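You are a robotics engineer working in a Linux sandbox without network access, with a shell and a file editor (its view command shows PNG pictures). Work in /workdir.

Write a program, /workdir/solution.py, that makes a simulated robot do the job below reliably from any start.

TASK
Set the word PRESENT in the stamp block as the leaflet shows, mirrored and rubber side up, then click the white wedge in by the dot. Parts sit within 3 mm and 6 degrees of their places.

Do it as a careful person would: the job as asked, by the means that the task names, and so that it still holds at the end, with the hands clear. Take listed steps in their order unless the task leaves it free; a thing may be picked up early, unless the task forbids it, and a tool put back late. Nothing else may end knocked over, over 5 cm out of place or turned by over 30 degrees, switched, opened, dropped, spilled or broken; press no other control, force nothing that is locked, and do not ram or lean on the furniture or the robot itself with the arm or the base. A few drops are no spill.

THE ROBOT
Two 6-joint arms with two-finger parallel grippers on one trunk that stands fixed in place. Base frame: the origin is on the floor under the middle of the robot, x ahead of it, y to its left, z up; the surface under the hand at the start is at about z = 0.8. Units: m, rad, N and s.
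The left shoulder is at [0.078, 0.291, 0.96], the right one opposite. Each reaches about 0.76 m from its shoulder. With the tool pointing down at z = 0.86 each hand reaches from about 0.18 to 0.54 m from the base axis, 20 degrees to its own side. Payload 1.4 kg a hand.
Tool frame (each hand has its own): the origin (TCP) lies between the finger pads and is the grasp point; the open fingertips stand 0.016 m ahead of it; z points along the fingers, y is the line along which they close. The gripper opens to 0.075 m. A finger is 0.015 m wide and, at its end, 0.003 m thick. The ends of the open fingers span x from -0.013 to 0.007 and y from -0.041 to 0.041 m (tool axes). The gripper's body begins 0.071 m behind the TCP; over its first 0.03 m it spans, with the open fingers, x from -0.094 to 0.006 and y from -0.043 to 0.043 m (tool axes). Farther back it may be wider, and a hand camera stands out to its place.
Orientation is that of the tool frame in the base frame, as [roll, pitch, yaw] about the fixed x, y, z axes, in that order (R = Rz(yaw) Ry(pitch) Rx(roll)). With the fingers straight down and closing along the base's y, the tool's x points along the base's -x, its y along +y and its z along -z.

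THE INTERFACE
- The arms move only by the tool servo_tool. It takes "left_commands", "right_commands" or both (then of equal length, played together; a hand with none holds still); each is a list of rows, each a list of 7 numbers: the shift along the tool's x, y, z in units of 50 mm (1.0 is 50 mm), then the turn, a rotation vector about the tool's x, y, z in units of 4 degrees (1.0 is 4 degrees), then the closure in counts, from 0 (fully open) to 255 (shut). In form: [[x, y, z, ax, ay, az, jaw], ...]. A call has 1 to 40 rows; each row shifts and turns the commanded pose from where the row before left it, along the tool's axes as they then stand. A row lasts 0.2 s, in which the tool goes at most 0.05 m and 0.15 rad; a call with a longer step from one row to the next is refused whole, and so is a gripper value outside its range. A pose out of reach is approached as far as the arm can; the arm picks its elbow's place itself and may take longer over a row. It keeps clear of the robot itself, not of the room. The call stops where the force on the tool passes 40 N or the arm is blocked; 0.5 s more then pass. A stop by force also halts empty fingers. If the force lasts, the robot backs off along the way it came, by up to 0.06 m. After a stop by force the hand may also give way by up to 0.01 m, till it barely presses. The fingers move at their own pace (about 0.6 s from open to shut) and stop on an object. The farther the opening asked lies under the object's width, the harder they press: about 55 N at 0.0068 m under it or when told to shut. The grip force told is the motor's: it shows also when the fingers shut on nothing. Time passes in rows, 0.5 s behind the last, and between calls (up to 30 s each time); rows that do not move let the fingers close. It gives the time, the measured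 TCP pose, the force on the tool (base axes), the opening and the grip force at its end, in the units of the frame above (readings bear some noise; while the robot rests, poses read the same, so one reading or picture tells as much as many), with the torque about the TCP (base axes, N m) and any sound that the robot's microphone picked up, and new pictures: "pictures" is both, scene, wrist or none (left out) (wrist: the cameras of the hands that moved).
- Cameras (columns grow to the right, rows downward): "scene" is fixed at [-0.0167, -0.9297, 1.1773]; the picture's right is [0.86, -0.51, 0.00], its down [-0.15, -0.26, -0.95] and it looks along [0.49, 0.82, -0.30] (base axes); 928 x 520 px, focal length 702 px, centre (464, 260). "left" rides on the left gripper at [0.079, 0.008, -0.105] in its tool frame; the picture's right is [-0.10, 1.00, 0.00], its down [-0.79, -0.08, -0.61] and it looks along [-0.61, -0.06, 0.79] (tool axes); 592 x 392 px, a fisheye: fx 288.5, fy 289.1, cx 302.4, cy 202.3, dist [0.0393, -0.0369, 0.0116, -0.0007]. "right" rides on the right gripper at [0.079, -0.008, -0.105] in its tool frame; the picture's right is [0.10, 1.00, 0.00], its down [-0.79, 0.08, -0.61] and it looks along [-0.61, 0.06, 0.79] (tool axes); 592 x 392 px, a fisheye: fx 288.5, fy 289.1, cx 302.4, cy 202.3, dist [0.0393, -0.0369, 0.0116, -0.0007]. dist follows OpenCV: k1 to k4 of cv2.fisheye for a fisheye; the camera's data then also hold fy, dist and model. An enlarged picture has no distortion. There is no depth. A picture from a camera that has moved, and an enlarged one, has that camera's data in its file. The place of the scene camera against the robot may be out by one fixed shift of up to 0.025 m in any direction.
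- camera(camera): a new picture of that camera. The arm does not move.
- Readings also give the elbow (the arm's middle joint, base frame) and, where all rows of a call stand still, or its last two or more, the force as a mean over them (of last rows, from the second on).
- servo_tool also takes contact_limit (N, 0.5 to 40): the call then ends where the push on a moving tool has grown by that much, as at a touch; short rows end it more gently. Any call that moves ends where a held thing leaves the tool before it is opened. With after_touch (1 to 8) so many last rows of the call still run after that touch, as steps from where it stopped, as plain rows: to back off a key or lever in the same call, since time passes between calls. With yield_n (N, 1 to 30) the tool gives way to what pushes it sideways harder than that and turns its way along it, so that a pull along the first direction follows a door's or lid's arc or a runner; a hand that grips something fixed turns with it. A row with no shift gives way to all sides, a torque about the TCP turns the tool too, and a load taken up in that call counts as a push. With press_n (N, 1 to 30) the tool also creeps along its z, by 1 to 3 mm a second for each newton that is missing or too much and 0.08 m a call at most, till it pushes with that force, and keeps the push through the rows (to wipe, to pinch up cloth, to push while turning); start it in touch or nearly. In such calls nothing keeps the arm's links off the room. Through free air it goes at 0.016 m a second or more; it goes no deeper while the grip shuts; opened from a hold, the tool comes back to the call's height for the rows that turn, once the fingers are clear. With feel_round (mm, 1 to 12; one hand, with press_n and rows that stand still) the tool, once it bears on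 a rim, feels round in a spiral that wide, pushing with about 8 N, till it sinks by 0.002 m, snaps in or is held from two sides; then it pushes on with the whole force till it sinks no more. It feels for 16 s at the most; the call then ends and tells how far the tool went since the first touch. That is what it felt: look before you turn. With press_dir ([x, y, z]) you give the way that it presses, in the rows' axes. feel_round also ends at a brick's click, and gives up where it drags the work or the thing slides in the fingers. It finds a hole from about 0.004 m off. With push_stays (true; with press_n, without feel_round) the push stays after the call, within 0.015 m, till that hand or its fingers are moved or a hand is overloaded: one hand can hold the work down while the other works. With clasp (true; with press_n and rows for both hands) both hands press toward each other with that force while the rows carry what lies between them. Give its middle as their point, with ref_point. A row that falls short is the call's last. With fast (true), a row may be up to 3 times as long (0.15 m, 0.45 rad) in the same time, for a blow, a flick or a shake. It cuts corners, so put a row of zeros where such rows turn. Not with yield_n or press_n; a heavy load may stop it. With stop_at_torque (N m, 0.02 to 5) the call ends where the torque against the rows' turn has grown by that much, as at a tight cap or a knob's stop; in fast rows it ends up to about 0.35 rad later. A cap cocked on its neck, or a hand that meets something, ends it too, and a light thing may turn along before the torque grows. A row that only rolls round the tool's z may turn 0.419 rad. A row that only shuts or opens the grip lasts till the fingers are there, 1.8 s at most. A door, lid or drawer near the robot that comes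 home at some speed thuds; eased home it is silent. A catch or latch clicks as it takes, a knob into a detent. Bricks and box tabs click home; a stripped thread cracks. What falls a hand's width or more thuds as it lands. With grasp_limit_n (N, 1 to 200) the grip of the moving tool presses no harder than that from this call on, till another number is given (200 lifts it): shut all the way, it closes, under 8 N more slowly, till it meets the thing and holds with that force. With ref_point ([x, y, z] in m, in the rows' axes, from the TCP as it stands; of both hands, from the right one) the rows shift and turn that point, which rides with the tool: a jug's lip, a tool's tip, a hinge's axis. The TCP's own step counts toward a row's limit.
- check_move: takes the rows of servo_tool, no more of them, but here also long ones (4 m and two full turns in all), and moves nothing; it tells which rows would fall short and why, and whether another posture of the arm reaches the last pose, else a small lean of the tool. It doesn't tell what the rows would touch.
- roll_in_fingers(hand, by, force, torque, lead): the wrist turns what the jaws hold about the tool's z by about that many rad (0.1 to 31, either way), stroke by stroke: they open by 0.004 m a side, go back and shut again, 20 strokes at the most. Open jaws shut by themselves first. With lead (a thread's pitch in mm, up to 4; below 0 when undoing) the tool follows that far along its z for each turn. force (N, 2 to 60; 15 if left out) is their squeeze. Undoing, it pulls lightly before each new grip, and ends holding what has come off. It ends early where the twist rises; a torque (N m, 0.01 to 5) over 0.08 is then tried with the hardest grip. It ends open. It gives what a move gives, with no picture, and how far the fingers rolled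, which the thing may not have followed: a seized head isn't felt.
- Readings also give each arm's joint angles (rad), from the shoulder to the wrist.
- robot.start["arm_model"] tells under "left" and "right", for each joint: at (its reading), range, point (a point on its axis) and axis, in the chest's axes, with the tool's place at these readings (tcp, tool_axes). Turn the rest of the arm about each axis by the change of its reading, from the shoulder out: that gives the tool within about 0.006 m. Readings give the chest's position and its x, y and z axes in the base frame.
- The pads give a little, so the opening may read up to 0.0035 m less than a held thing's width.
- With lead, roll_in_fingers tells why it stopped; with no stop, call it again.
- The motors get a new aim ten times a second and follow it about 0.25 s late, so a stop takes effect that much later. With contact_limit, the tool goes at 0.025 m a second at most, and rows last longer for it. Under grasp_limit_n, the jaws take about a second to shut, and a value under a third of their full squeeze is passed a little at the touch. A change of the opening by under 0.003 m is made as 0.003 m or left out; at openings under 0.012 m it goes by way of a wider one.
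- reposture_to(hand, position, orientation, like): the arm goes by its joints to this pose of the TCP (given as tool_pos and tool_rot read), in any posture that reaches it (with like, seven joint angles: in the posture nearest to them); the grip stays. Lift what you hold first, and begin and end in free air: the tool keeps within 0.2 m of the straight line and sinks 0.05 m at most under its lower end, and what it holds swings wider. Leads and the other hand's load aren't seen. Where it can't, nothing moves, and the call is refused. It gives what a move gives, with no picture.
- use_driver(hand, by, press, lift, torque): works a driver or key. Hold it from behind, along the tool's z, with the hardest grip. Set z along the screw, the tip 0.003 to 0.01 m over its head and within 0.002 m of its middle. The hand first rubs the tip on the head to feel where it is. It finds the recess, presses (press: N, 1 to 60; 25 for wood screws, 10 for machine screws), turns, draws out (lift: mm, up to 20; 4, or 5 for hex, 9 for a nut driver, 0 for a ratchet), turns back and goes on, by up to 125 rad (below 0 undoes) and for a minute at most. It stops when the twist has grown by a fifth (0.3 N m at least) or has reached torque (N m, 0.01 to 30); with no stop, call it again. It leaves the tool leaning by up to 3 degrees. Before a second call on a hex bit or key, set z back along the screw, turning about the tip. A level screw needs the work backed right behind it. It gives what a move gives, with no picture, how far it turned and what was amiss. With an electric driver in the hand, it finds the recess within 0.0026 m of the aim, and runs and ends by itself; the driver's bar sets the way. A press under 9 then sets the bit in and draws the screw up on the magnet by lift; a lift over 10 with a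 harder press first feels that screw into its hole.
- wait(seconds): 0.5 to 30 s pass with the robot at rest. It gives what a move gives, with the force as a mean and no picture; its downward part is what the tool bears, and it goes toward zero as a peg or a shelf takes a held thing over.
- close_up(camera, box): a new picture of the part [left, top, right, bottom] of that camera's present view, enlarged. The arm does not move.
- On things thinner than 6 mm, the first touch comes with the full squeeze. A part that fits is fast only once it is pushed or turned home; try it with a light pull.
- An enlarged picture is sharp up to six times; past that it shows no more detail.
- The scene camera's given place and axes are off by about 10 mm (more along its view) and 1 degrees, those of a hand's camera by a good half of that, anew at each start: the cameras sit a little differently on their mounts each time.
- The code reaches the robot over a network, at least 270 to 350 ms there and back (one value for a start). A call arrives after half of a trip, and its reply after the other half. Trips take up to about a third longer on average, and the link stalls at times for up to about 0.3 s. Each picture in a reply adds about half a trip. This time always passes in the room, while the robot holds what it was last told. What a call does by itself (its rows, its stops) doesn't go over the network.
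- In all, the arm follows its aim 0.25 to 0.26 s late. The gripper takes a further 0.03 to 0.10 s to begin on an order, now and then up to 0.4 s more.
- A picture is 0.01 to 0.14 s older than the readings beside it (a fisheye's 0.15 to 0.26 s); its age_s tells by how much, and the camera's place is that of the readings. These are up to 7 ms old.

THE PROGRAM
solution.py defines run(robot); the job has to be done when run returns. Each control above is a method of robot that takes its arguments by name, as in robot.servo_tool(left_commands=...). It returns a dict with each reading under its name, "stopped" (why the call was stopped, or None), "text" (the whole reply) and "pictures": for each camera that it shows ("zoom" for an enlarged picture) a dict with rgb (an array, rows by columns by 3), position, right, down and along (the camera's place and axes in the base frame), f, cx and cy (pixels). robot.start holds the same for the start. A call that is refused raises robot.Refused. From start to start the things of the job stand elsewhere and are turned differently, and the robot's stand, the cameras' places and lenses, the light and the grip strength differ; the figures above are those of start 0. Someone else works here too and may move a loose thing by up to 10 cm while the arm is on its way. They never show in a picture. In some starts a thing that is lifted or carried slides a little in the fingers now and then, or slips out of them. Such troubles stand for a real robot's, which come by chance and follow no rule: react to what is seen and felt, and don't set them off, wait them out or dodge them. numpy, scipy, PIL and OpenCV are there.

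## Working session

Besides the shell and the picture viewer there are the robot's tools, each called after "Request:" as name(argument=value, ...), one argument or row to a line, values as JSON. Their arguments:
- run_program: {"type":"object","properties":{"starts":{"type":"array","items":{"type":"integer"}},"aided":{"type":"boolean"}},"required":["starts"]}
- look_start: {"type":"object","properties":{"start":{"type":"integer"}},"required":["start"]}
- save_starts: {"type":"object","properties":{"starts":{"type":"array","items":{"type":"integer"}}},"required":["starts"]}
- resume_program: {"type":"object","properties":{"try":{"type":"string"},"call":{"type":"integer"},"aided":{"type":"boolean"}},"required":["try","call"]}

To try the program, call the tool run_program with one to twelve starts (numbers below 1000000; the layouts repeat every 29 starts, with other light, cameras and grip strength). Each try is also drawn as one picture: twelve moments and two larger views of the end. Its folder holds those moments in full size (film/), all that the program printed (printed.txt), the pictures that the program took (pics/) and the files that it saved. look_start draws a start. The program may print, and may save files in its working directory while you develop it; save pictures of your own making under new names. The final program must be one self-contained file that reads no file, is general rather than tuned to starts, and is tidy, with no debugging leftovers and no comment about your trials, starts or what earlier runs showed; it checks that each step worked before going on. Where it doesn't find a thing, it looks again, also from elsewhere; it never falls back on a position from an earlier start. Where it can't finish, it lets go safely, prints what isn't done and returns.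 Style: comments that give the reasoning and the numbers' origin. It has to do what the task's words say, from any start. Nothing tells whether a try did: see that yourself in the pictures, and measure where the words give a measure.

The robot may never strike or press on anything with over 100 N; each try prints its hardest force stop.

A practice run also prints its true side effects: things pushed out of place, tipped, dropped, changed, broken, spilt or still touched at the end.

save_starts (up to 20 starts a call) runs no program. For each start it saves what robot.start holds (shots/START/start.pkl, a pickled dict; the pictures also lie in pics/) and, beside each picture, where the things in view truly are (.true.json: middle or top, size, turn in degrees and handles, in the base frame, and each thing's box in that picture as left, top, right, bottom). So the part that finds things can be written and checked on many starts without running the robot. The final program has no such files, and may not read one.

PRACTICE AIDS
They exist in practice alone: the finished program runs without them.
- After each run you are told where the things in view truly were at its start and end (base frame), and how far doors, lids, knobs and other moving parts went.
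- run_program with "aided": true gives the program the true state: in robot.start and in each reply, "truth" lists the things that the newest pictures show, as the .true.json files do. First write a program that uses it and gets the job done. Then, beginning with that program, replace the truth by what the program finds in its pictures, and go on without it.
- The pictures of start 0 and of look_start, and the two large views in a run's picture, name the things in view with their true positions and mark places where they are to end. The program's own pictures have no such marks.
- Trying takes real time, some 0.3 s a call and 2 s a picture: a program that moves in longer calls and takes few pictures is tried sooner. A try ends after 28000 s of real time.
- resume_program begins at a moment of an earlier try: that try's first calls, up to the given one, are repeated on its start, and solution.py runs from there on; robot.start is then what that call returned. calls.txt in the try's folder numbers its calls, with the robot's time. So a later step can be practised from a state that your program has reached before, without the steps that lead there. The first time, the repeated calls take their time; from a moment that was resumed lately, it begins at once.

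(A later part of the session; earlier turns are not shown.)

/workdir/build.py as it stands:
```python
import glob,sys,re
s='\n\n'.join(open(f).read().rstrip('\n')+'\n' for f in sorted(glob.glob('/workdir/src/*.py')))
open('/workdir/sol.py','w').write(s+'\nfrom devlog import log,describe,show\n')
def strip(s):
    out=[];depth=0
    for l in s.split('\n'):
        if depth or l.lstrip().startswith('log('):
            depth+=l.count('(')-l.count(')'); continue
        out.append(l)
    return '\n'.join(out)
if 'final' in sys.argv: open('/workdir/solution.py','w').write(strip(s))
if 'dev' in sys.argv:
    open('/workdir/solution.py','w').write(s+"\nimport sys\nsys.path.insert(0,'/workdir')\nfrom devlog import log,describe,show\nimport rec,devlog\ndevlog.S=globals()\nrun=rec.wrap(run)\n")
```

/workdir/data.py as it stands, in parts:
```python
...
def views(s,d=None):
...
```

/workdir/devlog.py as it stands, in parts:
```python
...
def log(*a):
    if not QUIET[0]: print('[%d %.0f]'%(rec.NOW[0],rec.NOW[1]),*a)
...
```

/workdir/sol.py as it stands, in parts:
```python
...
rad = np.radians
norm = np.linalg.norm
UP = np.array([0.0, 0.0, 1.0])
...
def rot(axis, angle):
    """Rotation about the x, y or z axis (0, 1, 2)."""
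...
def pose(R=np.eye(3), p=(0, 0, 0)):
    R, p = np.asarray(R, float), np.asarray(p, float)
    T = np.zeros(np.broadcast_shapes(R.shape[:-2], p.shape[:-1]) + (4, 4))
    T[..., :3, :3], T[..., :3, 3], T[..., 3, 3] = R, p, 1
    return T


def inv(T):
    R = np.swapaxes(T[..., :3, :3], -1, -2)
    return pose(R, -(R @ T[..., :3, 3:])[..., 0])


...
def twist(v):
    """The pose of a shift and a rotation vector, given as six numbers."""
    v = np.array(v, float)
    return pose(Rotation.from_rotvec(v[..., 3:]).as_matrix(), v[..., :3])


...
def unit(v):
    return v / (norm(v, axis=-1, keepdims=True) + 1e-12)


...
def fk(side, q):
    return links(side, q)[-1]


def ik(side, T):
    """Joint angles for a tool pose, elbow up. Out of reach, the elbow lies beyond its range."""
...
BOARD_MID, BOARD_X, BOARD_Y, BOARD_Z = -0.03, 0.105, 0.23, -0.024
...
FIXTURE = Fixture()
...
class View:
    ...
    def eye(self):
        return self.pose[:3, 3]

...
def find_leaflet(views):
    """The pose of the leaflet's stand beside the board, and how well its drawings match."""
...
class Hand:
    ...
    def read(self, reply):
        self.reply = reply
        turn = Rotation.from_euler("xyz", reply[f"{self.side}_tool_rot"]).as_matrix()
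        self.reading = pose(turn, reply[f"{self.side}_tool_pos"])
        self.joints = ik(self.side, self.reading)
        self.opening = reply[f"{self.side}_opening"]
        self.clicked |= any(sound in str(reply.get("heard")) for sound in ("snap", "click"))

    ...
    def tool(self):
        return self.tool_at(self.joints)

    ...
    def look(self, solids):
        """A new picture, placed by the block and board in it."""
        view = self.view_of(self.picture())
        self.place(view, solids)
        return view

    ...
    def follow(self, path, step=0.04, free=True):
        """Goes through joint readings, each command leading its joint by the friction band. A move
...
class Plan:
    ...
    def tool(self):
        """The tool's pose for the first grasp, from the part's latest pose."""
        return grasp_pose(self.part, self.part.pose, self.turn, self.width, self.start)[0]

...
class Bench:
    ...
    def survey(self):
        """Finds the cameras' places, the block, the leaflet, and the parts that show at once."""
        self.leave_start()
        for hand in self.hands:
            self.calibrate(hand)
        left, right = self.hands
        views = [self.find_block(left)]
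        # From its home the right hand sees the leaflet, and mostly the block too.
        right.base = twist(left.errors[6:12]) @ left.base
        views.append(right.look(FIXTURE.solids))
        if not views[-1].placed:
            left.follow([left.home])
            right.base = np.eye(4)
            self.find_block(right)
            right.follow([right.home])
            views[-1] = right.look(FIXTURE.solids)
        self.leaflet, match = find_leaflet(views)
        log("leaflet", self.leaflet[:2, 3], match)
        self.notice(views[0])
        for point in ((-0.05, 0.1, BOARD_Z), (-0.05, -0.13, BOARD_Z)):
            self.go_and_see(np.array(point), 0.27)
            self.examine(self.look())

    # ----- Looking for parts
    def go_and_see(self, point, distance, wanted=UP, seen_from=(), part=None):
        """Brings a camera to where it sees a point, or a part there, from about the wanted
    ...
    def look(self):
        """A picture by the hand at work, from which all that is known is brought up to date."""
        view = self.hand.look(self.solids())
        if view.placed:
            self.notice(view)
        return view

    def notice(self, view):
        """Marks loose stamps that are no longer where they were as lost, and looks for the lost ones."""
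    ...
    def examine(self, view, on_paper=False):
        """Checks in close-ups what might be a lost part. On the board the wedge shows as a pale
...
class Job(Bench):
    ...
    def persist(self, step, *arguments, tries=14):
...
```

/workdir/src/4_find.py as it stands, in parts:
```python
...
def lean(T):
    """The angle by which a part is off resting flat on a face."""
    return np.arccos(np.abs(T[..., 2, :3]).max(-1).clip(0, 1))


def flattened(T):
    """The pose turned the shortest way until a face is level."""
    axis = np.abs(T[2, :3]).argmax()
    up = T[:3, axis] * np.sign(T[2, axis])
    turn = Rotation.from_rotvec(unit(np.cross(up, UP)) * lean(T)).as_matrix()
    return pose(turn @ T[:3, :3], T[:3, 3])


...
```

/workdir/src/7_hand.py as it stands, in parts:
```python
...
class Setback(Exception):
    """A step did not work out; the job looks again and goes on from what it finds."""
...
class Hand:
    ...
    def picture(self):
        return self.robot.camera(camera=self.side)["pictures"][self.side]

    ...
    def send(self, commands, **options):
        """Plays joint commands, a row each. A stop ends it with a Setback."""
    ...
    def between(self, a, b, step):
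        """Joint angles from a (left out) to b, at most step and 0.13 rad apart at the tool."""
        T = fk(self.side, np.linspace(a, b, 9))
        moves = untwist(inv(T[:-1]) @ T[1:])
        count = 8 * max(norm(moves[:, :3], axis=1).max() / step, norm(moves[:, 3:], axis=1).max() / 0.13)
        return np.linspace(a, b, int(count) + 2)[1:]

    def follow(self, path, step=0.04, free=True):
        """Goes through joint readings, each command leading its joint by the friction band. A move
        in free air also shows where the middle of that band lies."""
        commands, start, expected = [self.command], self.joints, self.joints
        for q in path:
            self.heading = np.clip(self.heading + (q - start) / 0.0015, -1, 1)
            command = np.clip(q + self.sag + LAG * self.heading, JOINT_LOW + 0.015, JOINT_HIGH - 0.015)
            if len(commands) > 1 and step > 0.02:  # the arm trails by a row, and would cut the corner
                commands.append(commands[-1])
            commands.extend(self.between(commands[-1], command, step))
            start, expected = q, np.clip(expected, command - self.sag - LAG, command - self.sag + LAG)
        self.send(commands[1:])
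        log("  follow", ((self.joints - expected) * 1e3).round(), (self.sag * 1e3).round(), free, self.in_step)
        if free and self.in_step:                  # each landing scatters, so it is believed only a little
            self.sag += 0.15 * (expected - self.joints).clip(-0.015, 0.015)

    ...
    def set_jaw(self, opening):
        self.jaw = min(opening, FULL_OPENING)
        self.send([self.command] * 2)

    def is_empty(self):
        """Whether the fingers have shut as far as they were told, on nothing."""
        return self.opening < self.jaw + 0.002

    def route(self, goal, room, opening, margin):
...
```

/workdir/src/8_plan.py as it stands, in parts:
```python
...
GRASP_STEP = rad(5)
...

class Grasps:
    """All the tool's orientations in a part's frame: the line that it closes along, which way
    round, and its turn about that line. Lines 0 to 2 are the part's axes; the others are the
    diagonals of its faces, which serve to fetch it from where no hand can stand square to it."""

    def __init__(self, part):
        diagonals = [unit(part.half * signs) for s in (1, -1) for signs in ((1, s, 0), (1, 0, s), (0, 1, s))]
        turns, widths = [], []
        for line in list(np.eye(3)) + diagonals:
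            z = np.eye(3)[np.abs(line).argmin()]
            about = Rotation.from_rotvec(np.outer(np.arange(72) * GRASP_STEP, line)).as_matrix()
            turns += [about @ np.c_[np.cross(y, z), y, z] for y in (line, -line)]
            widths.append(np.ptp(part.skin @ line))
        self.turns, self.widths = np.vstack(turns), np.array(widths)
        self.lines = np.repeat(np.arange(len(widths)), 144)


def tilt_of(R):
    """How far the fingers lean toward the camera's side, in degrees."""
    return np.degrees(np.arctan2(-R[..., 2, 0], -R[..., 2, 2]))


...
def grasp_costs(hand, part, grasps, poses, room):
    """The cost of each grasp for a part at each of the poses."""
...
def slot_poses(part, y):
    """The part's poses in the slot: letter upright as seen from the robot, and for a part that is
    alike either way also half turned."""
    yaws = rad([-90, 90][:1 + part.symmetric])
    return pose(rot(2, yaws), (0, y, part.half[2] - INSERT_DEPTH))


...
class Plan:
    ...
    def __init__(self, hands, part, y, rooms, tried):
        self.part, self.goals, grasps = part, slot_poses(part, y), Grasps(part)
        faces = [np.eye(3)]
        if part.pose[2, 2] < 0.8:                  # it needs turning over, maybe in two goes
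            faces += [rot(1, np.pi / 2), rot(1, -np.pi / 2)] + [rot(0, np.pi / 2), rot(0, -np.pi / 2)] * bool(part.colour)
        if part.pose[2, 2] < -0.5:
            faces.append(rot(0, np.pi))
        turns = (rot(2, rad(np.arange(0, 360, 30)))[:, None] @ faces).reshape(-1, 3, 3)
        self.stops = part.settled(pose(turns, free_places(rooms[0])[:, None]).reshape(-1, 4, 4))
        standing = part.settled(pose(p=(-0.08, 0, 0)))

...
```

```bash
cd /workdir; sed -n 300,600p src/9_job.py; cat rec.py devlog.py state.py lg.sh gp.py
```

```text
        hand.jaw = plan.width + SPARE_OPENING
        hand.travel(hand.solve(pose(p=plan.approach) @ plan.tool()), self.room())
        self.check_place(part)
        hand.straight(pose(p=0.75 * plan.approach) @ plan.tool())
        hand.straight(plan.tool())
        self.check_place(part)
        hand.settle(plan.tool(), 0.002)
        hand.set_jaw(plan.width - 0.009)           # the full squeeze
        log("grip", part.name, "%.1f of %.1f" % (hand.opening * 1e3, plan.width * 1e3), hand.reply[hand.side + "_grip_force"])
        if not -0.0045 < hand.opening - plan.width < 0.002:
            raise Setback(f"the grip on the {part.name} missed")
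        # The pads centre the part and turn its faces parallel to them.
        held = inv(hand.tool) @ part.pose
        squaring = twist(np.r_[0, 0, 0, np.cross(held[:3, :3] @ plan.turn[:, 1], (0, 1, 0)) * plan.square])
        hand.load, part.pose = (part, pose(squaring[:3, :3] @ held[:3, :3], held[:3, 3] * [1, 0, 1])), None
        hand.rise(0.03, self.room())
        self.check_load()
        part.tried.clear()
        return plan

    def release(self):
        """Notes that the held part now lies below the hand."""
        (part, held), self.hand.load = self.hand.load, None
        part.pose, part.detail = part.settled(flattened(self.hand.tool @ held)), 0
        return part

    def let_go(self):
        """Opens the fingers a little and draws them up."""
        hand = self.hand
        room = self.room(self.release() if hand.load else None)
        hand.set_jaw(hand.opening + 0.012)
        hand.rise(0.035, room)

    def carry(self, T):
        hand = self.hand
        hand.travel(hand.solve(T @ inv(hand.load[1])), self.room())

    def put_down(self, T):
        hand = self.hand
        self.carry(pose(p=0.022 * UP) @ T)
        tool = T @ inv(hand.load[1])               # a slip in the fingers must not turn the hand
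        self.check_load()
        part, held = hand.load
        tool = part.settled(tool @ held) @ inv(held)
        hand.straight(tool, free=False)
        hand.settle(tool, (0.005, 0.005, 0.002), free=False)
        self.let_go()

    def recover(self):
        """Frees the hand: what it still holds goes down where there is room."""
        hand = self.hand
        for attempt in range(6):
            try:
                if hand.load and hand.is_empty():
                    self.release().lost = True
                if not hand.load:
                    return self.let_go()
                hand.rise(0.025, self.room())
                self.check_load()
                (part, held), room = hand.load, self.room()
                tips = Rotation.from_rotvec(np.outer(rad([0, 90, -90]), hand.tool[:3, 1])).as_matrix()
                faces = np.array([flattened(pose(R) @ hand.tool @ held)[:3, :3] for R in tips])
                R = (rot(2, rad(np.arange(0, 360, 15)))[:, None] @ faces).reshape(-1, 1, 3, 3)
                poses = part.settled(pose(R, free_places(room)).reshape(-1, 4, 4))
                costs = hand.strain(poses @ inv(held), room, hand.opening + 0.01) + poses[:, 2, 2] * -0.5
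                return self.put_down(poses[np.argsort(costs)[3 * attempt]])
            except Setback as setback:
                log("RECOVER", setback)
        raise Setback("the hand could not be freed")

    # ----- The slot

    def place_of(self, part):
        """The y of a part's middle in the finished row."""
        widths = [2 * other.half[0] for other in self.word[:self.word.index(part)]]
        return SLOT_Y - sum(widths) - part.half[0]

    def entry_of(self, part):
        """The y at which a part goes in: a little short of the row, or midway in what is left."""
        end = min([SLOT_Y] + [other.pose[1, 3] - other.half[0] for other in self.stamps if other.seated])
        return end - part.half[0] - min(INSERT_GAP, (end + SLOT_Y) / 2 - part.half[0])

    def stands_in_row(self, part):
        """Whether the part stands in the slot the right way round, near enough for the next to
        push it home. The wedge need not be down yet."""
        x, y, z = part.pose[:3, 3]
        upright = min(difference(part, part.pose, pose(goal[:3, :3], part.pose[:3, 3])) for goal in slot_poses(part, 0))
        return upright < 0.003 and abs(x) < 0.003 and abs(y - self.place_of(part)) < 0.005 and z < part.half[2] - 0.003

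    def seat(self, part):
        """Notes that the part is in the row, and has pushed the earlier ones along."""
        part.seated, part.lost = True, False
        short = np.clip(self.place_of(part) - part.pose[1, 3] - 0.002, 0, None)
        for other in self.stamps[:self.word.index(part) + 1]:
            y = max(self.place_of(other) - short, -1 if other is part else other.pose[1, 3])
            other.pose = pose(rot(2, -np.pi / 2), (0, y, SLOT_Z + other.half[2]))

    def insert(self, goal):
        """Lowers the held part into the slot at goal, and slides a stamp up to the row."""
        hand, part = self.hand, self.hand.load[0]
        aside = np.zeros(3)

        def foot():
            return apply(hand.tool @ hand.load[1], [-part.half[2] * UP])[0]

        def move_foot(y, z, free):
            hand.straight(pose(goal[:3, :3], aside + (0, y, z + part.half[2])) @ inv(hand.load[1]), 0.006, free)

        def check():
            clear = self.check_load()
            q = hand.solve(goal @ inv(hand.load[1]))
            if not clear or joint_room(q) < 0 or hand.clearances(q, self.room(), hand.opening).min() < -0.003:
                raise Setback(f"the {part.name} has slid too far in the fingers")

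        entry = goal[1, 3]
        self.carry(pose(p=(INSERT_DEPTH + 0.024) * UP) @ goal)
        check()
        move_foot(entry, 0.019, True)              # lined up while still above the row's letters
        move_foot(entry, 0.005, bool(part.colour))
        # The slot's play and the foot's chamfer take in about 1.2 mm of error, and the arm scatters
        # by nearly as much. So it tries lightly, and lifts off again if the part stops on the rim.
        for attempt in range(10):
            if attempt % 3 == 0:
                check()
            move_foot(entry, -INSERT_DEPTH, False)
            if foot()[2] < -0.0025:
                check()
            log("down", ((foot() - (0, entry, 0)) * 1e3).round(1), (aside * 1e3).round(1), np.degrees(untwist(hand.tool @ hand.load[1] @ inv(goal))[3:]).round(1), hand.reply[hand.side + "_force"])
            if foot()[2] < -0.0025:
                break
            aside[:2] = (aside - 0.35 * (foot() - (0, entry, 0)))[:2].clip(-0.0025, 0.0025)
            move_foot(entry, max(foot()[2], 0) + 0.005, bool(part.colour))
        else:
            raise Setback(f"the {part.name} does not go into the slot")
        aside[1] = 0
        for push in (0.004, 0.007, 0.01) * bool(part.colour):
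            move_foot(self.place_of(part) + push, -INSERT_DEPTH, False)
            lag = self.place_of(part) + push - foot()[1]
            log("slid", push, "lag %.1f" % (lag * 1e3), hand.reply[hand.side + "_force"])
            if lag > 0.003:                        # more than in free air: it has met the row
                break
        y = min(foot()[1], self.place_of(part))
        self.let_go()
        part.pose, part.detail = pose(goal[:3, :3], (0, y, SLOT_Z + part.half[2])), np.inf
        for either in self.hands:
            either.doubt_base()

    def check_seat(self, part, view):
        """Whether a close-up from that view shows the part standing in the row as it was put."""
        zoom, solids = self.hand.enlarge(view, part.pose[:3, 3], 0.07), self.solids(part)
        starts = [pose(p=(0, shift, 0)) @ part.pose for shift in (0, -0.003, 0.003, -0.006, 0.006)]
        prior = firmness((0.001, 0.01, 0.0005 if part.colour else 0.003, 0.01, 0.01, 0.03))
        poses = [fit_part([zoom], part, start, lambda _: start, prior, solids) for start in starts]
        score, T = max(((merit([zoom], part, T, solids), T) for T in poses), key=lambda pair: pair[0])
        rival = max((other for other, A in locate([zoom], part, T[:3, 3], 10, solids) if difference(part, A, T) > 0.006), default=0)
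        log("seat", part.name, "%.2f rival %.2f" % (score, rival), describe(T, part), show(zoom, part, T))
        part.pose = T
        return score > max(SURE, rival) and self.stands_in_row(part)

    # ----- The steps. Each tells whether it is through, and is repeated until it is.

    def advance(self, part):
        """Brings the part one grasp nearer to its place in the row."""
        self.inspect(part)
        if not self.stands_in_row(part):
            plan = self.pick(part)
            cost, direct, T = plan.destination(self.hand.load[1], self.room())
            log("destination", "%.2f" % cost, direct, describe(T), "tilt %.0f" % tilt_of((T @ inv(self.hand.load[1]))[:3, :3]))
            if not np.isfinite(cost):
                raise Setback(f"the {part.name} sits badly in the fingers")
            if not direct:
                self.put_down(T)
                return False
            self.insert(T)
            if not self.check_seat(part, self.look()):
                return False
        self.seat(part)
        return True

    def take_out(self, part):
        """Lays a stamp from the row back on the board."""
        part.seated = False
        self.inspect(part)
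        if part.pose[2, 3] > CLEAT_Z + 0.012:
            self.pick(part)
            self.recover()
        return part.pose[2, 3] < CLEAT_Z + 0.012

    def set_stamps(self):
        """Sets the stamps in the leaflet's order and looks the row over. If one is amiss by then,
        those after it come out again."""
        for stamp in self.stamps:
            if not stamp.seated:
                self.persist(self.advance, stamp)
        self.go_and_see(np.zeros(3), 0.19)
        view = self.look()
        for stamp in [stamp for stamp in self.stamps if not self.check_seat(stamp, view)]:
            stamp.seated = False
            self.inspect(stamp)
            if not self.stands_in_row(stamp):
                for later in self.stamps[:self.stamps.index(stamp):-1]:
                    self.persist(self.take_out, later)
                return False
            stamp.seated = True
        return True

    def set_wedge(self):
        """Sets the wedge in, and presses on it with the shut fingertips until it clicks."""
        wedge = self.wedge
        wedge.seated = False
        self.persist(self.advance, wedge)
        R = attitude(*grid(np.arange(-180, 180, 15), (0, -5, 5), [0]).T[:2])
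        top = np.array([0, self.place_of(wedge) - 0.0015, SLOT_Z + 2 * wedge.half[2]])
        tools = pose(R, top - R @ [0, 0, 0.016])
        costs = np.array([hand.strain(tools, self.room(wedge, hand), 0.0) + 0.7 * (hand is not self.hand) + np.abs(tilt_of(R)) / 20
                          for hand in self.hands])
        which, best = np.unravel_index(costs.argmin(), costs.shape)
        hand, tool = self.hands[which], tools[best]
        log("press", costs.min(), hand.side, describe(tool))
        self.use(hand)
        hand.jaw = 0.0
        hand.travel(hand.solve(pose(p=0.025 * UP) @ tool), self.room())
        self.look()
        hand.straight(pose(p=0.008 * UP) @ tool)
        self.look()
        hand.settle(pose(p=0.008 * UP) @ tool, (0.002, 0.0015, 0.004))
        for force in (14, 22, 30):                 # push fits take 6 to 30 N
            hand.send([hand.command] * 12, press_n=force)
            log("pressed", force, apply(hand.tool, [[0, 0, 0.016]])[0] * 1e3, hand.reply[hand.side + "_force"], hand.reply.get("heard"))
            if hand.clicked:
                break
        hand.rest()
        hand.rise(0.04, self.room())
        hand.set_jaw(0.04)
        return self.check_seat(wedge, self.look()) and any(hand.clicked for hand in self.hands)

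    def persist(self, step, *arguments, tries=14):
        trouble = "it did not come out right"
        for _ in range(tries):
            try:
                if step(*arguments):
                    return
            except Setback as setback:
                log("SETBACK", setback)
                trouble = setback
                self.recover()
        raise Setback(trouble)


def run(robot):
    job = Job(robot)
    try:
        job.survey()
        job.persist(job.set_stamps, tries=3)
        job.persist(job.set_wedge, tries=3)
        print("PRESENT is set, and the wedge has clicked in.")
    except Setback as setback:
        missing = [stamp.name for stamp in job.stamps if not stamp.seated]
        print(f"Not done: {setback}. Not in place: {', '.join(missing + ['wedge'])}.")
    try:
        if job.leaflet is not None:
            job.hand.travel(job.hand.home, job.room())
    except Setback as setback:
        print(f"The hand stays where it is: {setback}.")
"""dev wrapper: logs every call+reply (pictures by file reference) and redirects prints to log.txt"""
import pickle,sys,os,glob,time,numpy as np,cv2,traceback
NOW=[0,0.]; TRUE={}; LIMIT=[1300]
STD=('stopped','text','t','truth','pictures','taken')
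def note(r):
    if 'truth' in r and r.get('pictures'):
        TRUE['all']=r['truth']
        for t in r['truth']:
            if t['name']=='stamp block': TRUE['B']=(np.array(t['centre'])+[0,0,.012],t['yaw'])
    odd={k:v for k,v in r.items() if k not in STD and not k.startswith(('left_','right_','chest','head pan','stops so')) and 'times; it' not in k and 'joints allow' not in k}
    if odd or r.get('stopped'): print('[%d] ODD'%NOW[0],r.get('stopped'),odd)
class Rec:
    def __init__(s,robot):
        s._r=robot; s.start=robot.start; s.Refused=robot.Refused; s._f=open('rec.pkl','wb'); s._n=0; s.n=0
        s._dump('start',{},robot.start)
    def _dump(s,name,kw,r):
        r=dict(r); pics={}
        for k,p in r.get('pictures',{}).items():
            p=dict(p); p['rgb']=cv2.imencode('.png',p['rgb'],[cv2.IMWRITE_PNG_COMPRESSION,1])[1]; pics[k]=p
        r['pictures']=pics
        pickle.dump((name,kw,r),s._f); s._f.flush()
    def note(s,**kw): pickle.dump(('note',kw,{'pictures':{}}),s._f)
    def __getattr__(s,name):
        f=getattr(s._r,name)
        def g(**kw):
            s.n+=1
            try: r=f(**kw)
            except s.Refused as e:
                s._dump(name,kw,{'refused':str(e)}); print('REFUSED',name,e); raise
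            NOW[0]=s.n; NOW[1]=r.get('t',NOW[1]); s._dump(name,kw,r); note(r)
            if NOW[1]>LIMIT[0]: raise RuntimeError('dev time limit')
            return r
        return g
def load(d):
    out=[]
    with open(d+'/rec.pkl','rb') as f:
        while True:
            try: out.append(pickle.load(f))
            except Exception: break
    return out
def decode(r):
    r=dict(r); r['pictures']={k:dict(p,rgb=cv2.imdecode(p['rgb'],1)) for k,p in r['pictures'].items()}; return r
def wrap(fn):
    def run(robot):
        out=sys.stdout; sys.stdout=open('log.txt','w',buffering=1); t=time.time(); c=time.process_time()
        try: fn(Rec(robot))
        except Exception: traceback.print_exc(file=sys.stdout); print(traceback.format_exc()[-600:],file=out)
        finally:
            print('real %.0f s, cpu %.0f s, %d MB'%(time.time()-t,time.process_time()-c,__import__('resource').getrusage(0).ru_maxrss/1e3)); sys.stdout.close(); sys.stdout=out
            print(''.join(open('log.txt').readlines()[-2:])[-300:])
    return run

class Replay:
    """plays a recorded try back to the program"""
    class Refused(Exception): pass
    class End(BaseException): pass
    def __init__(s,d,stop=10**9):
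        s.L=[x for x in load(d) if x[0]!='note']; s.start=decode(s.L[0][2]); s.n=0; s.stop=stop
    def __getattr__(s,name):
        def g(**kw):
            s.n+=1
            if s.n>=len(s.L) or s.n>s.stop: raise s.End('end')
            n,k,r=s.L[s.n]
            if n!=name: raise s.End('diverged at %d: %s for %s'%(s.n,name,n))
            if 'refused' in r: raise s.Refused(r['refused'])
            NOW[0]=s.n; NOW[1]=r.get('t',NOW[1]); note(r); return decode(r)
        return g
import numpy as np,cv2,os,rec
np.set_printoptions(precision=3,suppress=True,linewidth=200)
S=None; N=[0]; QUIET=[False]; DIR=['dbg']
def sol():
    if S: return S
    import sol; return vars(sol)
def log(*a):
    if not QUIET[0]: print('[%d %.0f]'%(rec.NOW[0],rec.NOW[1]),*a)
def describe(T,part=None):
    yaw,tilt=np.degrees(np.arctan2(T[1,0],T[0,0])),np.degrees(np.arccos(T[2,2].clip(-1,1)))
    s='(%.1f %.1f %.1f) yaw %.0f tilt %.0f'%(*(T[:3,3]*1e3),yaw,tilt)
    if part is not None and rec.TRUE.get('B') is not None:
        B,by=rec.TRUE['B']; a=np.radians(-90-by); R=np.array([[np.cos(a),-np.sin(a),0],[np.sin(a),np.cos(a),0],[0,0,1]])
        tt=[(R@(np.array(t['centre'])-B),t) for t in rec.TRUE['all'] if t['name'].startswith(part.colour+' letter' if part.colour else 'locking')]
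        if tt:
            c,t=min(tt,key=lambda p:np.linalg.norm(p[0]-T[:3,3])); s+=' ERR %s dyaw %.0f ttilt %d'%(((T[:3,3]-c)*1e3).round(1),(yaw-t['yaw']-np.degrees(a)+180)%360-180,t['tilt'])
    return s
def show(V,part,T,size=.028,px=280):
    if QUIET[0]: return ''
    s=sol(); c=V.pixels(T[None,:3,3])[0]; r=V.scale(T[:3,3])*size*1e3; k=px/2/r
    im=cv2.warpAffine(V.rgb,np.array([[k,0,px/2-k*c[0]],[0,k,px/2-k*c[1]]]),(px,px),flags=cv2.INTER_CUBIC).clip(0,255).astype(np.uint8)[:,:,::-1].copy()
    for u in V.pixels(s['apply'](T,part.edges[s['shown_edges'](V,part,T,[])[0],:3])): cv2.circle(im,tuple(int(a*16) for a in (u-c)*k+px/2),16,(255,0,255),-1,cv2.LINE_AA,4)
    F=s['FIXTURE']; P=F.edges[np.isin(F.names,('slot','rim')),:3]
    for u in V.pixels(P[V.sees(P,F.solids)]): cv2.circle(im,tuple(int(a*16) for a in np.clip((u-c)*k+px/2,-99,999)),14,(0,255,0),-1,cv2.LINE_AA,4)
    os.makedirs(DIR[0],exist_ok=True)
    import sys,pickle; fr=sys._getframe(1); J=fr.f_locals.get('self')
    with open(DIR[0]+'/cases.pkl','ab') as f: pickle.dump(dict(n=rec.NOW[0],kind=fr.f_code.co_name,name=part.name,colour=part.colour,T=T,pose=V.pose,fingers=V.fingers,board=V.board_colour,tool=J.hand.tool,side=J.hand.side,held=J.hand.load and J.hand.load[1],prior=part.pose,solids=J.solids(part),base=J.hand.base),f)
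    cv2.imwrite('%s/%04d.jpg'%(DIR[0],rec.NOW[0]),im); return ''
"""state.get(run,n,old) -> Job (of the present sol.py) in the state that the recorded try had after call n"""
import rec,devlog,importlib,pickle,os,sol,numpy as np
def get(run,n,old=None):
    old=old or 'sol_'+run[:3]
    f='/tmp/state_%s_%d.pkl'%(run,n)
    if not os.path.exists(f):
        O=importlib.import_module(old); r=rec.Replay('/workdir/runs/'+run,n); devlog.QUIET[0]=True; J=O.Job(r)
        import contextlib,io
        with contextlib.redirect_stdout(io.StringIO()):
            try: J.do()
            except r.End as e: pass
            except O.Setback: pass
        devlog.QUIET[0]=False
        hs=[{k:v for k,v in vars(h).items() if k not in('robot','load')} for h in J.hands]
        d=dict(hands=hs,load=[h.load and (J.parts.index(h.load[0]),h.load[1]) for h in J.hands],cur=J.hands.index(J.hand),leaflet=J.leaflet,
               parts=[{k:getattr(p,k) for k in('pose','lost','detail','seated')} for p in J.parts],start=r.start,true=dict(rec.TRUE))
        pickle.dump(d,open(f,'wb'))
    d=pickle.load(open(f,'rb')); rec.TRUE.update(d['true'])
    class R: start=d['start']
    J=sol.Job(R)
    for p,v in zip(J.parts,d['parts']): vars(p).update(v)
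    for h,v,l in zip(J.hands,d['hands'],d['load']): vars(h).update(v); h.load=l and (J.parts[l[0]],l[1])
    J.hand=J.hands[d['cur']]; J.leaflet=d['leaflet']
    return J
#!/bin/sh
# lg.sh RUN from to [extra grep -v pattern]
awk -v a=$2 -v b=$3 '{n=substr($1,2)+0} n>=a&&n<=b' runs/$1/log.txt | grep -v -e settle -e "  place" -e "head pan[^m]*$" -e "${4:-zzzz}" | cut -c1-170
# gp.py cols scale run:call ... -> m1.png
import rec,sys,cv2,numpy as np
from mont import mont
ims=[];C={}
for a in sys.argv[3:]:
    d,k=a.split(':'); d=d if 'start' in d else sorted(__import__('glob').glob('runs/*_start'+d))[-1][5:]
    if d not in C: C={d:rec.load('runs/'+d)}
    p=list(rec.decode(C[d][int(k)][2])['pictures'].values())[0]; ims.append(np.ascontiguousarray(p['rgb'][:,:,::-1]))
mont(ims,int(sys.argv[1]),'m1.png',float(sys.argv[2]),sys.argv[3:])
```

```bash
cd /workdir; cat x6.py; echo ------; cat x7.py; echo -----; cat u5.py; ls runs | tail -30; df -h /workdir /tmp | tail -2; free -m
```

```text
import state,sys,time
from sol import *
import sol
for run,n,name in (('010_start0',85,'N'),('010_start18',87,'N'),('010_start2',110,'N')):
    J=state.get(run,n); p=[p for p in J.word if p.name==name][0]
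    print(run,J.hand.side,J.hand.tool[:3,3],J.hand.load and J.hand.load[0].name,p.pose is not None and p.pose[:3,3], J.leaflet[:2,3])
    h=J.hand
    for m in (.015,.006):
        t=time.time(); r=h.route(h.home,J.room(),h.opening,m); print(' home',m,r and [(h.tool_at(q)[:3,3]*1e3).round() for q in r],'%.1fs'%(time.time()-t))
    if p.pose is not None:
        t=time.time(); P=Plan(J.hands,p,J.entry_of(p),[J.room(p,h) for h in J.hands],[]); print('%.1fs'%(time.time()-t))
        h=P.hand
        for m in (.015,.006):
            r=h.route(h.solve(pose(p=P.approach)@P.tool()),J.room(hand=h),P.width+SPARE_OPENING,m); print(' go',m,r and [(h.tool_at(q)[:3,3]*1e3).round() for q in r])
------
import state,sys,time,u5,sol
from sol import *
from devlog import describe
np.set_printoptions(precision=3,suppress=True,linewidth=200)
def why(J,p,h,lines):
    g=Grasps(p); room=J.room(p,h)
    R=p.pose[:3,:3]@g.turns
    for k in np.flatnonzero(usable(R)&np.isin(g.lines,lines))[::2]:
        w=g.widths[g.lines[k]]; T,d=grasp_pose(p,p.pose,g.turns[k],w); q=h.solve(T); c=h.clearances(q,room,w+SPARE_OPENING); balls=np.vstack([hand_balls(w+SPARE_OPENING),ARM_BALLS[2],ARM_BALLS[3]])
        print(g.lines[k],'yaw %4.0f tilt %3.0f'%(np.degrees(np.arctan2(-T[0,1],T[1,1])),tilt_of(T[:3,:3])),'depth %.1f'%(d*1e3),'room %.2f j%d'%(joint_room(q),np.minimum(q-JOINT_LOW,JOINT_HIGH-q).argmin()),'gap %.1f'%(c.min()*1e3),balls[c.argmin()],c.argmin()-len(balls))
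if __name__=='__main__':
    J=state.get('010_start0',85); why(J,J.word[1],J.hands[1],(0,1))
-----
import pickle,time,sys,data,glob
from sol import *
import sol as _S
import sol
from devlog import *
class R: pass
LAST=[0]
def _l(*a): LAST[0]=a
_S.log=_l
def poses_of(part,t,B):
    c=np.array(t['centre'])-B; out=[]
    tilt=rad(t['tilt']); h=t['foot_top_z'][1]-t['foot_top_z'][0]
    for ax,sg in product((0,1),(1,-1)):
        T=pose(rot(2,rad(t['yaw']))@rot(ax,sg*tilt),c); z=apply(T,part.skin)[:,2]
        out.append((abs(np.ptp(z)-h)+abs(part.settled(T)[2,3]-c[2]),T))
    return part.settled(min(out,key=lambda p:p[0])[1])
def setup(s):
    st=pickle.load(open(f'shots/{s}/start.pkl','rb')); r=R(); r.start=st; J=Job(r); B=data.block(s); TR=data.truth(s)
    for h in J.hands: h.base=pose(p=-B); h.joints=h.home
    L=[t for t in TR if 'leaflet' in t['name']]
    J.leaflet=pose(rot(2,rad(L[0]['yaw']+90)),np.r_[(np.array(L[0]['centre'])-B)[:2],TABLE_Z]) if L else pose(rot(2,rad(2 if s==2 else -1)),(-.003,-.487 if s==2 else -.48,TABLE_Z))
    TR.sort(key=lambda t:t['centre'][1])
    for p in J.parts:
        tt=[t for t in TR if t['name'].startswith(p.colour+' letter' if p.colour else 'locking')]
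        if tt: p.pose=poses_of(p,tt[0],B); p.lost=False; TR.remove(tt[0])
    return J,B
if __name__=='__main__':
  for s in (list(map(int,sys.argv[1:])) or range(29)):
    J,B=setup(s); out=[]; t0=time.time()
    for p in J.word:
        if p.pose is None: out.append(p.name+'?'); continue
        y=J.place_of(p); seq=''
        for k in range(5):
            try: P=Plan(J.hands,p,y-(.007 if p.colour else .0006),[J.room(p,h) for h in J.hands],[])
            except Setback: seq+='!'; c0=99; break
            if k==0: c0=float(LAST[0][2])
            if not P.hand.route(P.hand.solve(pose(p=P.approach)@P.tool()),J.room(hand=P.hand),P.width+SPARE_OPENING,.015): seq+='~'
            if abs(P.approach[0])+abs(P.approach[1])>.008: seq+='/'
            h=P.hand; T=P.tool(); g=h.clearances(h.solve(T),J.room(p,h),P.width+SPARE_OPENING).min()
            held=inv(T)@p.pose; c,direct,D=P.destination(held,J.room(p,h))
            seq+='%s%+d>%+d'%(h.side[0]+'D'*(not P.square)+('[%.0f]'%(g*1e3) if g<.002 else ''),tilt_of(T[:3,:3]),tilt_of((D@inv(held))[:3,:3]))
            if direct: break
            p.pose=p.settled(flattened(D))
        p.pose=pose(rot(2,-np.pi/2),(0,y,SLOT_Z+p.half[2]))
        out+=['%s %.1f %s'%(p.name[0],c0,seq)]*int(c0>2.9 or '[' in seq or '~' in seq or '/' in seq or not p.colour)
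    print(s,B[:2],' | '.join(out),'%.0fs'%(time.time()-t0),flush=True)
002_start1
004_start2
005_start9
006_start0
006_start17
006_start9
007_start0
007_start1
007_start11
007_start17
007_start2
007_start3
007_start7
007_start9
008_start0
008_start9
009_start4
009_start9
010_start0
010_start1
010_start12
010_start18
010_start2
010_start20
010_start21
010_start5
/dev/vda        252G  3.7G   78G   5% /
/dev/vda        252G  3.7G   78G   5% /
               total        used        free      shared  buff/cache   available
Mem:            3984         349        3106          13         759        3634
Swap:              0           0           0
```

```bash
cd /workdir; python3 - <<'E'
import re
p='src/8_plan.py'; s=open(p).read()
old=s[s.index('class Grasps:'):s.index('def tilt_of')]
new='''class Grasps:
    """All the tool's orientations in a part's frame: the line that it closes along, which way
    round, and its turn about that line. Lines 0 to 2 are the part's axes; further ones serve to
    fetch it by its edges from where no hand can stand square to it."""

    def __init__(self, part, oblique):
        turns, widths = [], []
        for line in [*np.eye(3), *oblique]:
            z = unit(np.cross(line, np.eye(3)[np.abs(line).argmin()]))
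            about = Rotation.from_rotvec(np.outer(np.arange(72) * GRASP_STEP, line)).as_matrix()
            turns += [about @ np.c_[np.cross(y, z), y, z] for y in (line, -line)]
            widths.append(np.ptp(part.skin @ line))
        self.turns, self.widths = np.vstack(turns), np.array(widths)
        self.lines = np.repeat(np.arange(len(widths)), 144)


'''
s=s.replace(old,new)
s=s.replace('''        self.part, self.goals, grasps = part, slot_poses(part, y), Grasps(part)
''','''        self.part, self.goals = part, slot_poses(part, y)
        level = rot(2, rad(np.arange(0, 180, 15)))[..., 0] @ part.pose[:3, :3]
        level = level[np.abs(level).max(1) < 0.98]
        costs = [grasp_costs(hand, part, Grasps(part, level), part.pose[None], room) for hand, room in zip(hands, rooms)]
        costs = np.reshape(costs, (len(hands), -1, 144)).min((0, 2))[3:]
        grasps = Grasps(part, level[np.argsort(costs)[:4]])
''')
open(p,'w').write(s)
E
python3 build.py; python3 x6.py
```

```text
010_start0 right [ 0.015 -0.2    0.015] None [ 0.028 -0.245 -0.018] [-0.025 -0.5  ]
 home 0.015 [array([ -35., -180.,   35.]), array([-267., -331.,  203.]), array([-267., -371.,  198.])] 0.1s
 home 0.006 [array([ -35., -180.,   35.]), array([-267., -331.,  203.]), array([-267., -371.,  198.])] 0.1s
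[0 0] plan N 5.80 right [ 0.856 -0.507 -0.101] tilt 14 [ 0.  0. 30.]
0.7s
 go 0.015 [array([  24., -195.,   43.]), array([  28., -245.,   33.])]
 go 0.006 [array([  28., -245.,   33.])]
010_start18 right [ 0.039 -0.153  0.081] None [ 0.069 -0.213 -0.012] [-0.012 -0.46 ]
 home 0.015 [array([ -11., -133.,  101.]), array([-249., -288.,  230.]), array([-267., -370.,  200.])] 0.1s
 home 0.006 [array([ -11., -133.,  101.]), array([-267., -330.,  205.]), array([-267., -370.,  200.])] 0.0s
[87 144] plan N 5.22 right [-0.948  0.319  0.002] tilt 29 [-0. -0. 30.]
0.6s
 go 0.015 [array([  62., -211.,   35.])]
 go 0.006 [array([  62., -211.,   35.])]
010_start2 right [-0.025 -0.222  0.032] None [-0.045 -0.259 -0.022] [-0.007 -0.487]
 home 0.015 [array([ -75., -202.,   52.]), array([-262., -270.,  198.])] 0.0s
 home 0.006 [array([ -75., -202.,   52.]), array([-262., -270.,  198.])] 0.0s
[110 150] plan N 8.31 right [0.763 0.    0.646] tilt -35 [-10.5    18.187  30.   ]
1.9s
 go 0.015 [array([ -27., -230.,   83.]), array([ -58., -237.,   25.])]
 go 0.006 [array([ -27., -230.,   83.]), array([ -58., -237.,   25.])]
```

```bash
cd /workdir; python3 - <<'E'
def sub(p,old,new):
    s=open(p).read(); assert s.count(old)==1,(p,old,s.count(old)); open(p,'w').write(s.replace(old,new))
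sub('src/4_find.py','''def flattened(T):
    """The pose turned the shortest way until a face is level."""
    axis = np.abs(T[2, :3]).argmax()
    up = T[:3, axis] * np.sign(T[2, axis])
    turn = Rotation.from_rotvec(unit(np.cross(up, UP)) * lean(T)).as_matrix()
    return pose(turn @ T[:3, :3], T[:3, 3])
''','''def flattened(T, up=UP):
    """The pose turned the shortest way until a face looks straight up."""
    along = up @ T[:3, :3]
    axis = np.abs(along).argmax()
    about = unit(np.cross(T[:3, axis] * np.sign(along[axis]), up))
    turn = Rotation.from_rotvec(about * np.arccos(min(1, abs(along[axis])))).as_matrix()
    return pose(turn @ T[:3, :3], T[:3, 3])
''')
sub('src/9_job.py','''        hand.set_jaw(plan.width - 0.009)           # the full squeeze
''','''        hand.set_jaw(0.0)
''')
sub('src/9_job.py','''        if not -0.0045 < hand.opening - plan.width < 0.002:
            raise Setback(f"the grip on the {part.name} missed")
        # The pads centre the part and turn its faces parallel to them.
        held = inv(hand.tool) @ part.pose
        squaring = twist(np.r_[0, 0, 0, np.cross(held[:3, :3] @ plan.turn[:, 1], (0, 1, 0)) * plan.square])
        hand.load, part.pose = (part, pose(squaring[:3, :3] @ held[:3, :3], held[:3, 3] * [1, 0, 1])), None
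''','''        # The pads centre the part, and turn its faces parallel to them unless they hold it by its
        # edges. They give by up to 3.5 mm.
        held = inv(hand.tool) @ part.pose
        held[1, 3] = 0
        side = 2 * part.half[np.abs(held[1, :3]).argmax()]
        if not (side if plan.square else 2 * part.half.min()) - 0.0045 < hand.opening < plan.width + 0.002:
            raise Setback(f"the grip on the {part.name} missed")
        if plan.square or hand.opening < side + 0.001:
            held = flattened(held, np.array([0, 1, 0]))
        hand.load, part.pose = (part, held), None
''')
sub('src/7_hand.py','''        """Whether the fingers have shut as far as they were told, on nothing."""
        return self.opening < self.jaw + 0.002
''','''        """Whether the fingers have shut on nothing: no part is thinner than 14 mm."""
        return self.opening < 0.008
''')
sub('src/7_hand.py','''        self.send(commands[1:])
''','''        # A gentle end and a row at rest, or the soft arm would still swing in the next picture.
        self.send([*commands[1:-1], *self.between(*commands[-2:], 0.008), commands[-1]])
''')
sub('lg.sh','-e "  place"','-e "  place" -e "  follow"')
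E
grep -n "def between" -A7 src/7_hand.py; python3 build.py dev; python3 u5.py 0 2 18 21
```

```text
173:    def between(self, a, b, step):
174-        """Joint angles from a (left out) to b, at most step and 0.13 rad apart at the tool."""
175-        T = fk(self.side, np.linspace(a, b, 9))
176-        moves = untwist(inv(T[:-1]) @ T[1:])
177-        count = 8 * max(norm(moves[:, :3], axis=1).max() / step, norm(moves[:, 3:], axis=1).max() / 0.13)
178-        return np.linspace(a, b, int(count) + 2)[1:]
179-
180-    def follow(self, path, step=0.04, free=True):
0 [0.505 0.04 ] N 2.3 /r+14>+35l+14>+14 | S 5.1 r+0>+0l+55>-35l+20>+20 | w 2.4 r+49>-40 11s
2 [ 0.505 -0.06 ] N 6.1 r[2]-35>-30l+54>-35r-24>-25 | w 6.8 r+49>-40r+55>-35 12s
18 [0.505 0.04 ] N 5.2 rD+20>+19l+14>+14 | S 2.7 /r-24>-24l+20>+20 | R 3.2 l+15>+15l+24>+25 | w 5.2 r+30>+30r+50>-40r-35>-35 11s
21 [ 0.455 -0.01 ] E 5.0 r-15>-15r-35>+54l+14>+14 | w 4.2 r+44>-40r+10>+10 11s
```

```bash
cd /workdir; python3 - <<'E'
def sub(p,old,new):
    s=open(p).read(); assert s.count(old)==1,(p,old,s.count(old)); open(p,'w').write(s.replace(old,new))
sub('src/7_hand.py','''        """Joint angles from a (left out) to b, at most step and 0.13 rad apart at the tool."""''','''        """Joint angles from a (left out) to b, at most step apart at the tool. The tool turns
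        accordingly slowly, and never by the 0.15 rad that a row is allowed."""''')
sub('src/7_hand.py','''norm(moves[:, 3:], axis=1).max() / 0.13)''','''norm(moves[:, 3:], axis=1).max() / min(0.13, 6 * step))''')
sub('src/9_job.py','''        self.leaflet, match = find_leaflet(views)
        log("leaflet", self.leaflet[:2, 3], match)
        self.notice(views[0])
        for point in ((-0.05, 0.1, BOARD_Z), (-0.05, -0.13, BOARD_Z)):
            self.go_and_see(np.array(point), 0.27)
            self.examine(self.look())
''','''        for shift in ((0, 0.08, 0), (0.02, 0.14, 0.02), None):
            self.leaflet, match = find_leaflet(views)
            log("leaflet", self.leaflet[:2, 3], match)
            if match > 0.7 or shift is None:       # its drawings in full view give about 1.1
                break
            right.follow([ik(right.side, pose(p=shift) @ fk(right.side, right.home))])
            views.append(right.look(FIXTURE.solids))
            right.follow([right.home])
        self.notice(views[0])
        return True

    def look_round(self):
        """Finds the parts that show in two looks over the board."""
        for point in ((-0.05, 0.1, BOARD_Z), (-0.05, -0.13, BOARD_Z)):
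            self.go_and_see(np.array(point), 0.27)
            self.examine(self.look())
        return True
''')
sub('src/9_job.py','''        """Finds the cameras' places, the block, the leaflet, and the parts that show at once."""''','''        """Finds the cameras' places, the block and the leaflet."""''')
sub('src/9_job.py','''        job.survey()
''','''        job.survey()
        job.persist(job.look_round, tries=3)
''')
sub('src/9_job.py','''        self.notice(views[0])
        return True
''','''        self.notice(views[0])
''')
E
python3 build.py dev; cp sol.py sol_011.py; python3 -c "import solution"
```

```text
(no output)
```

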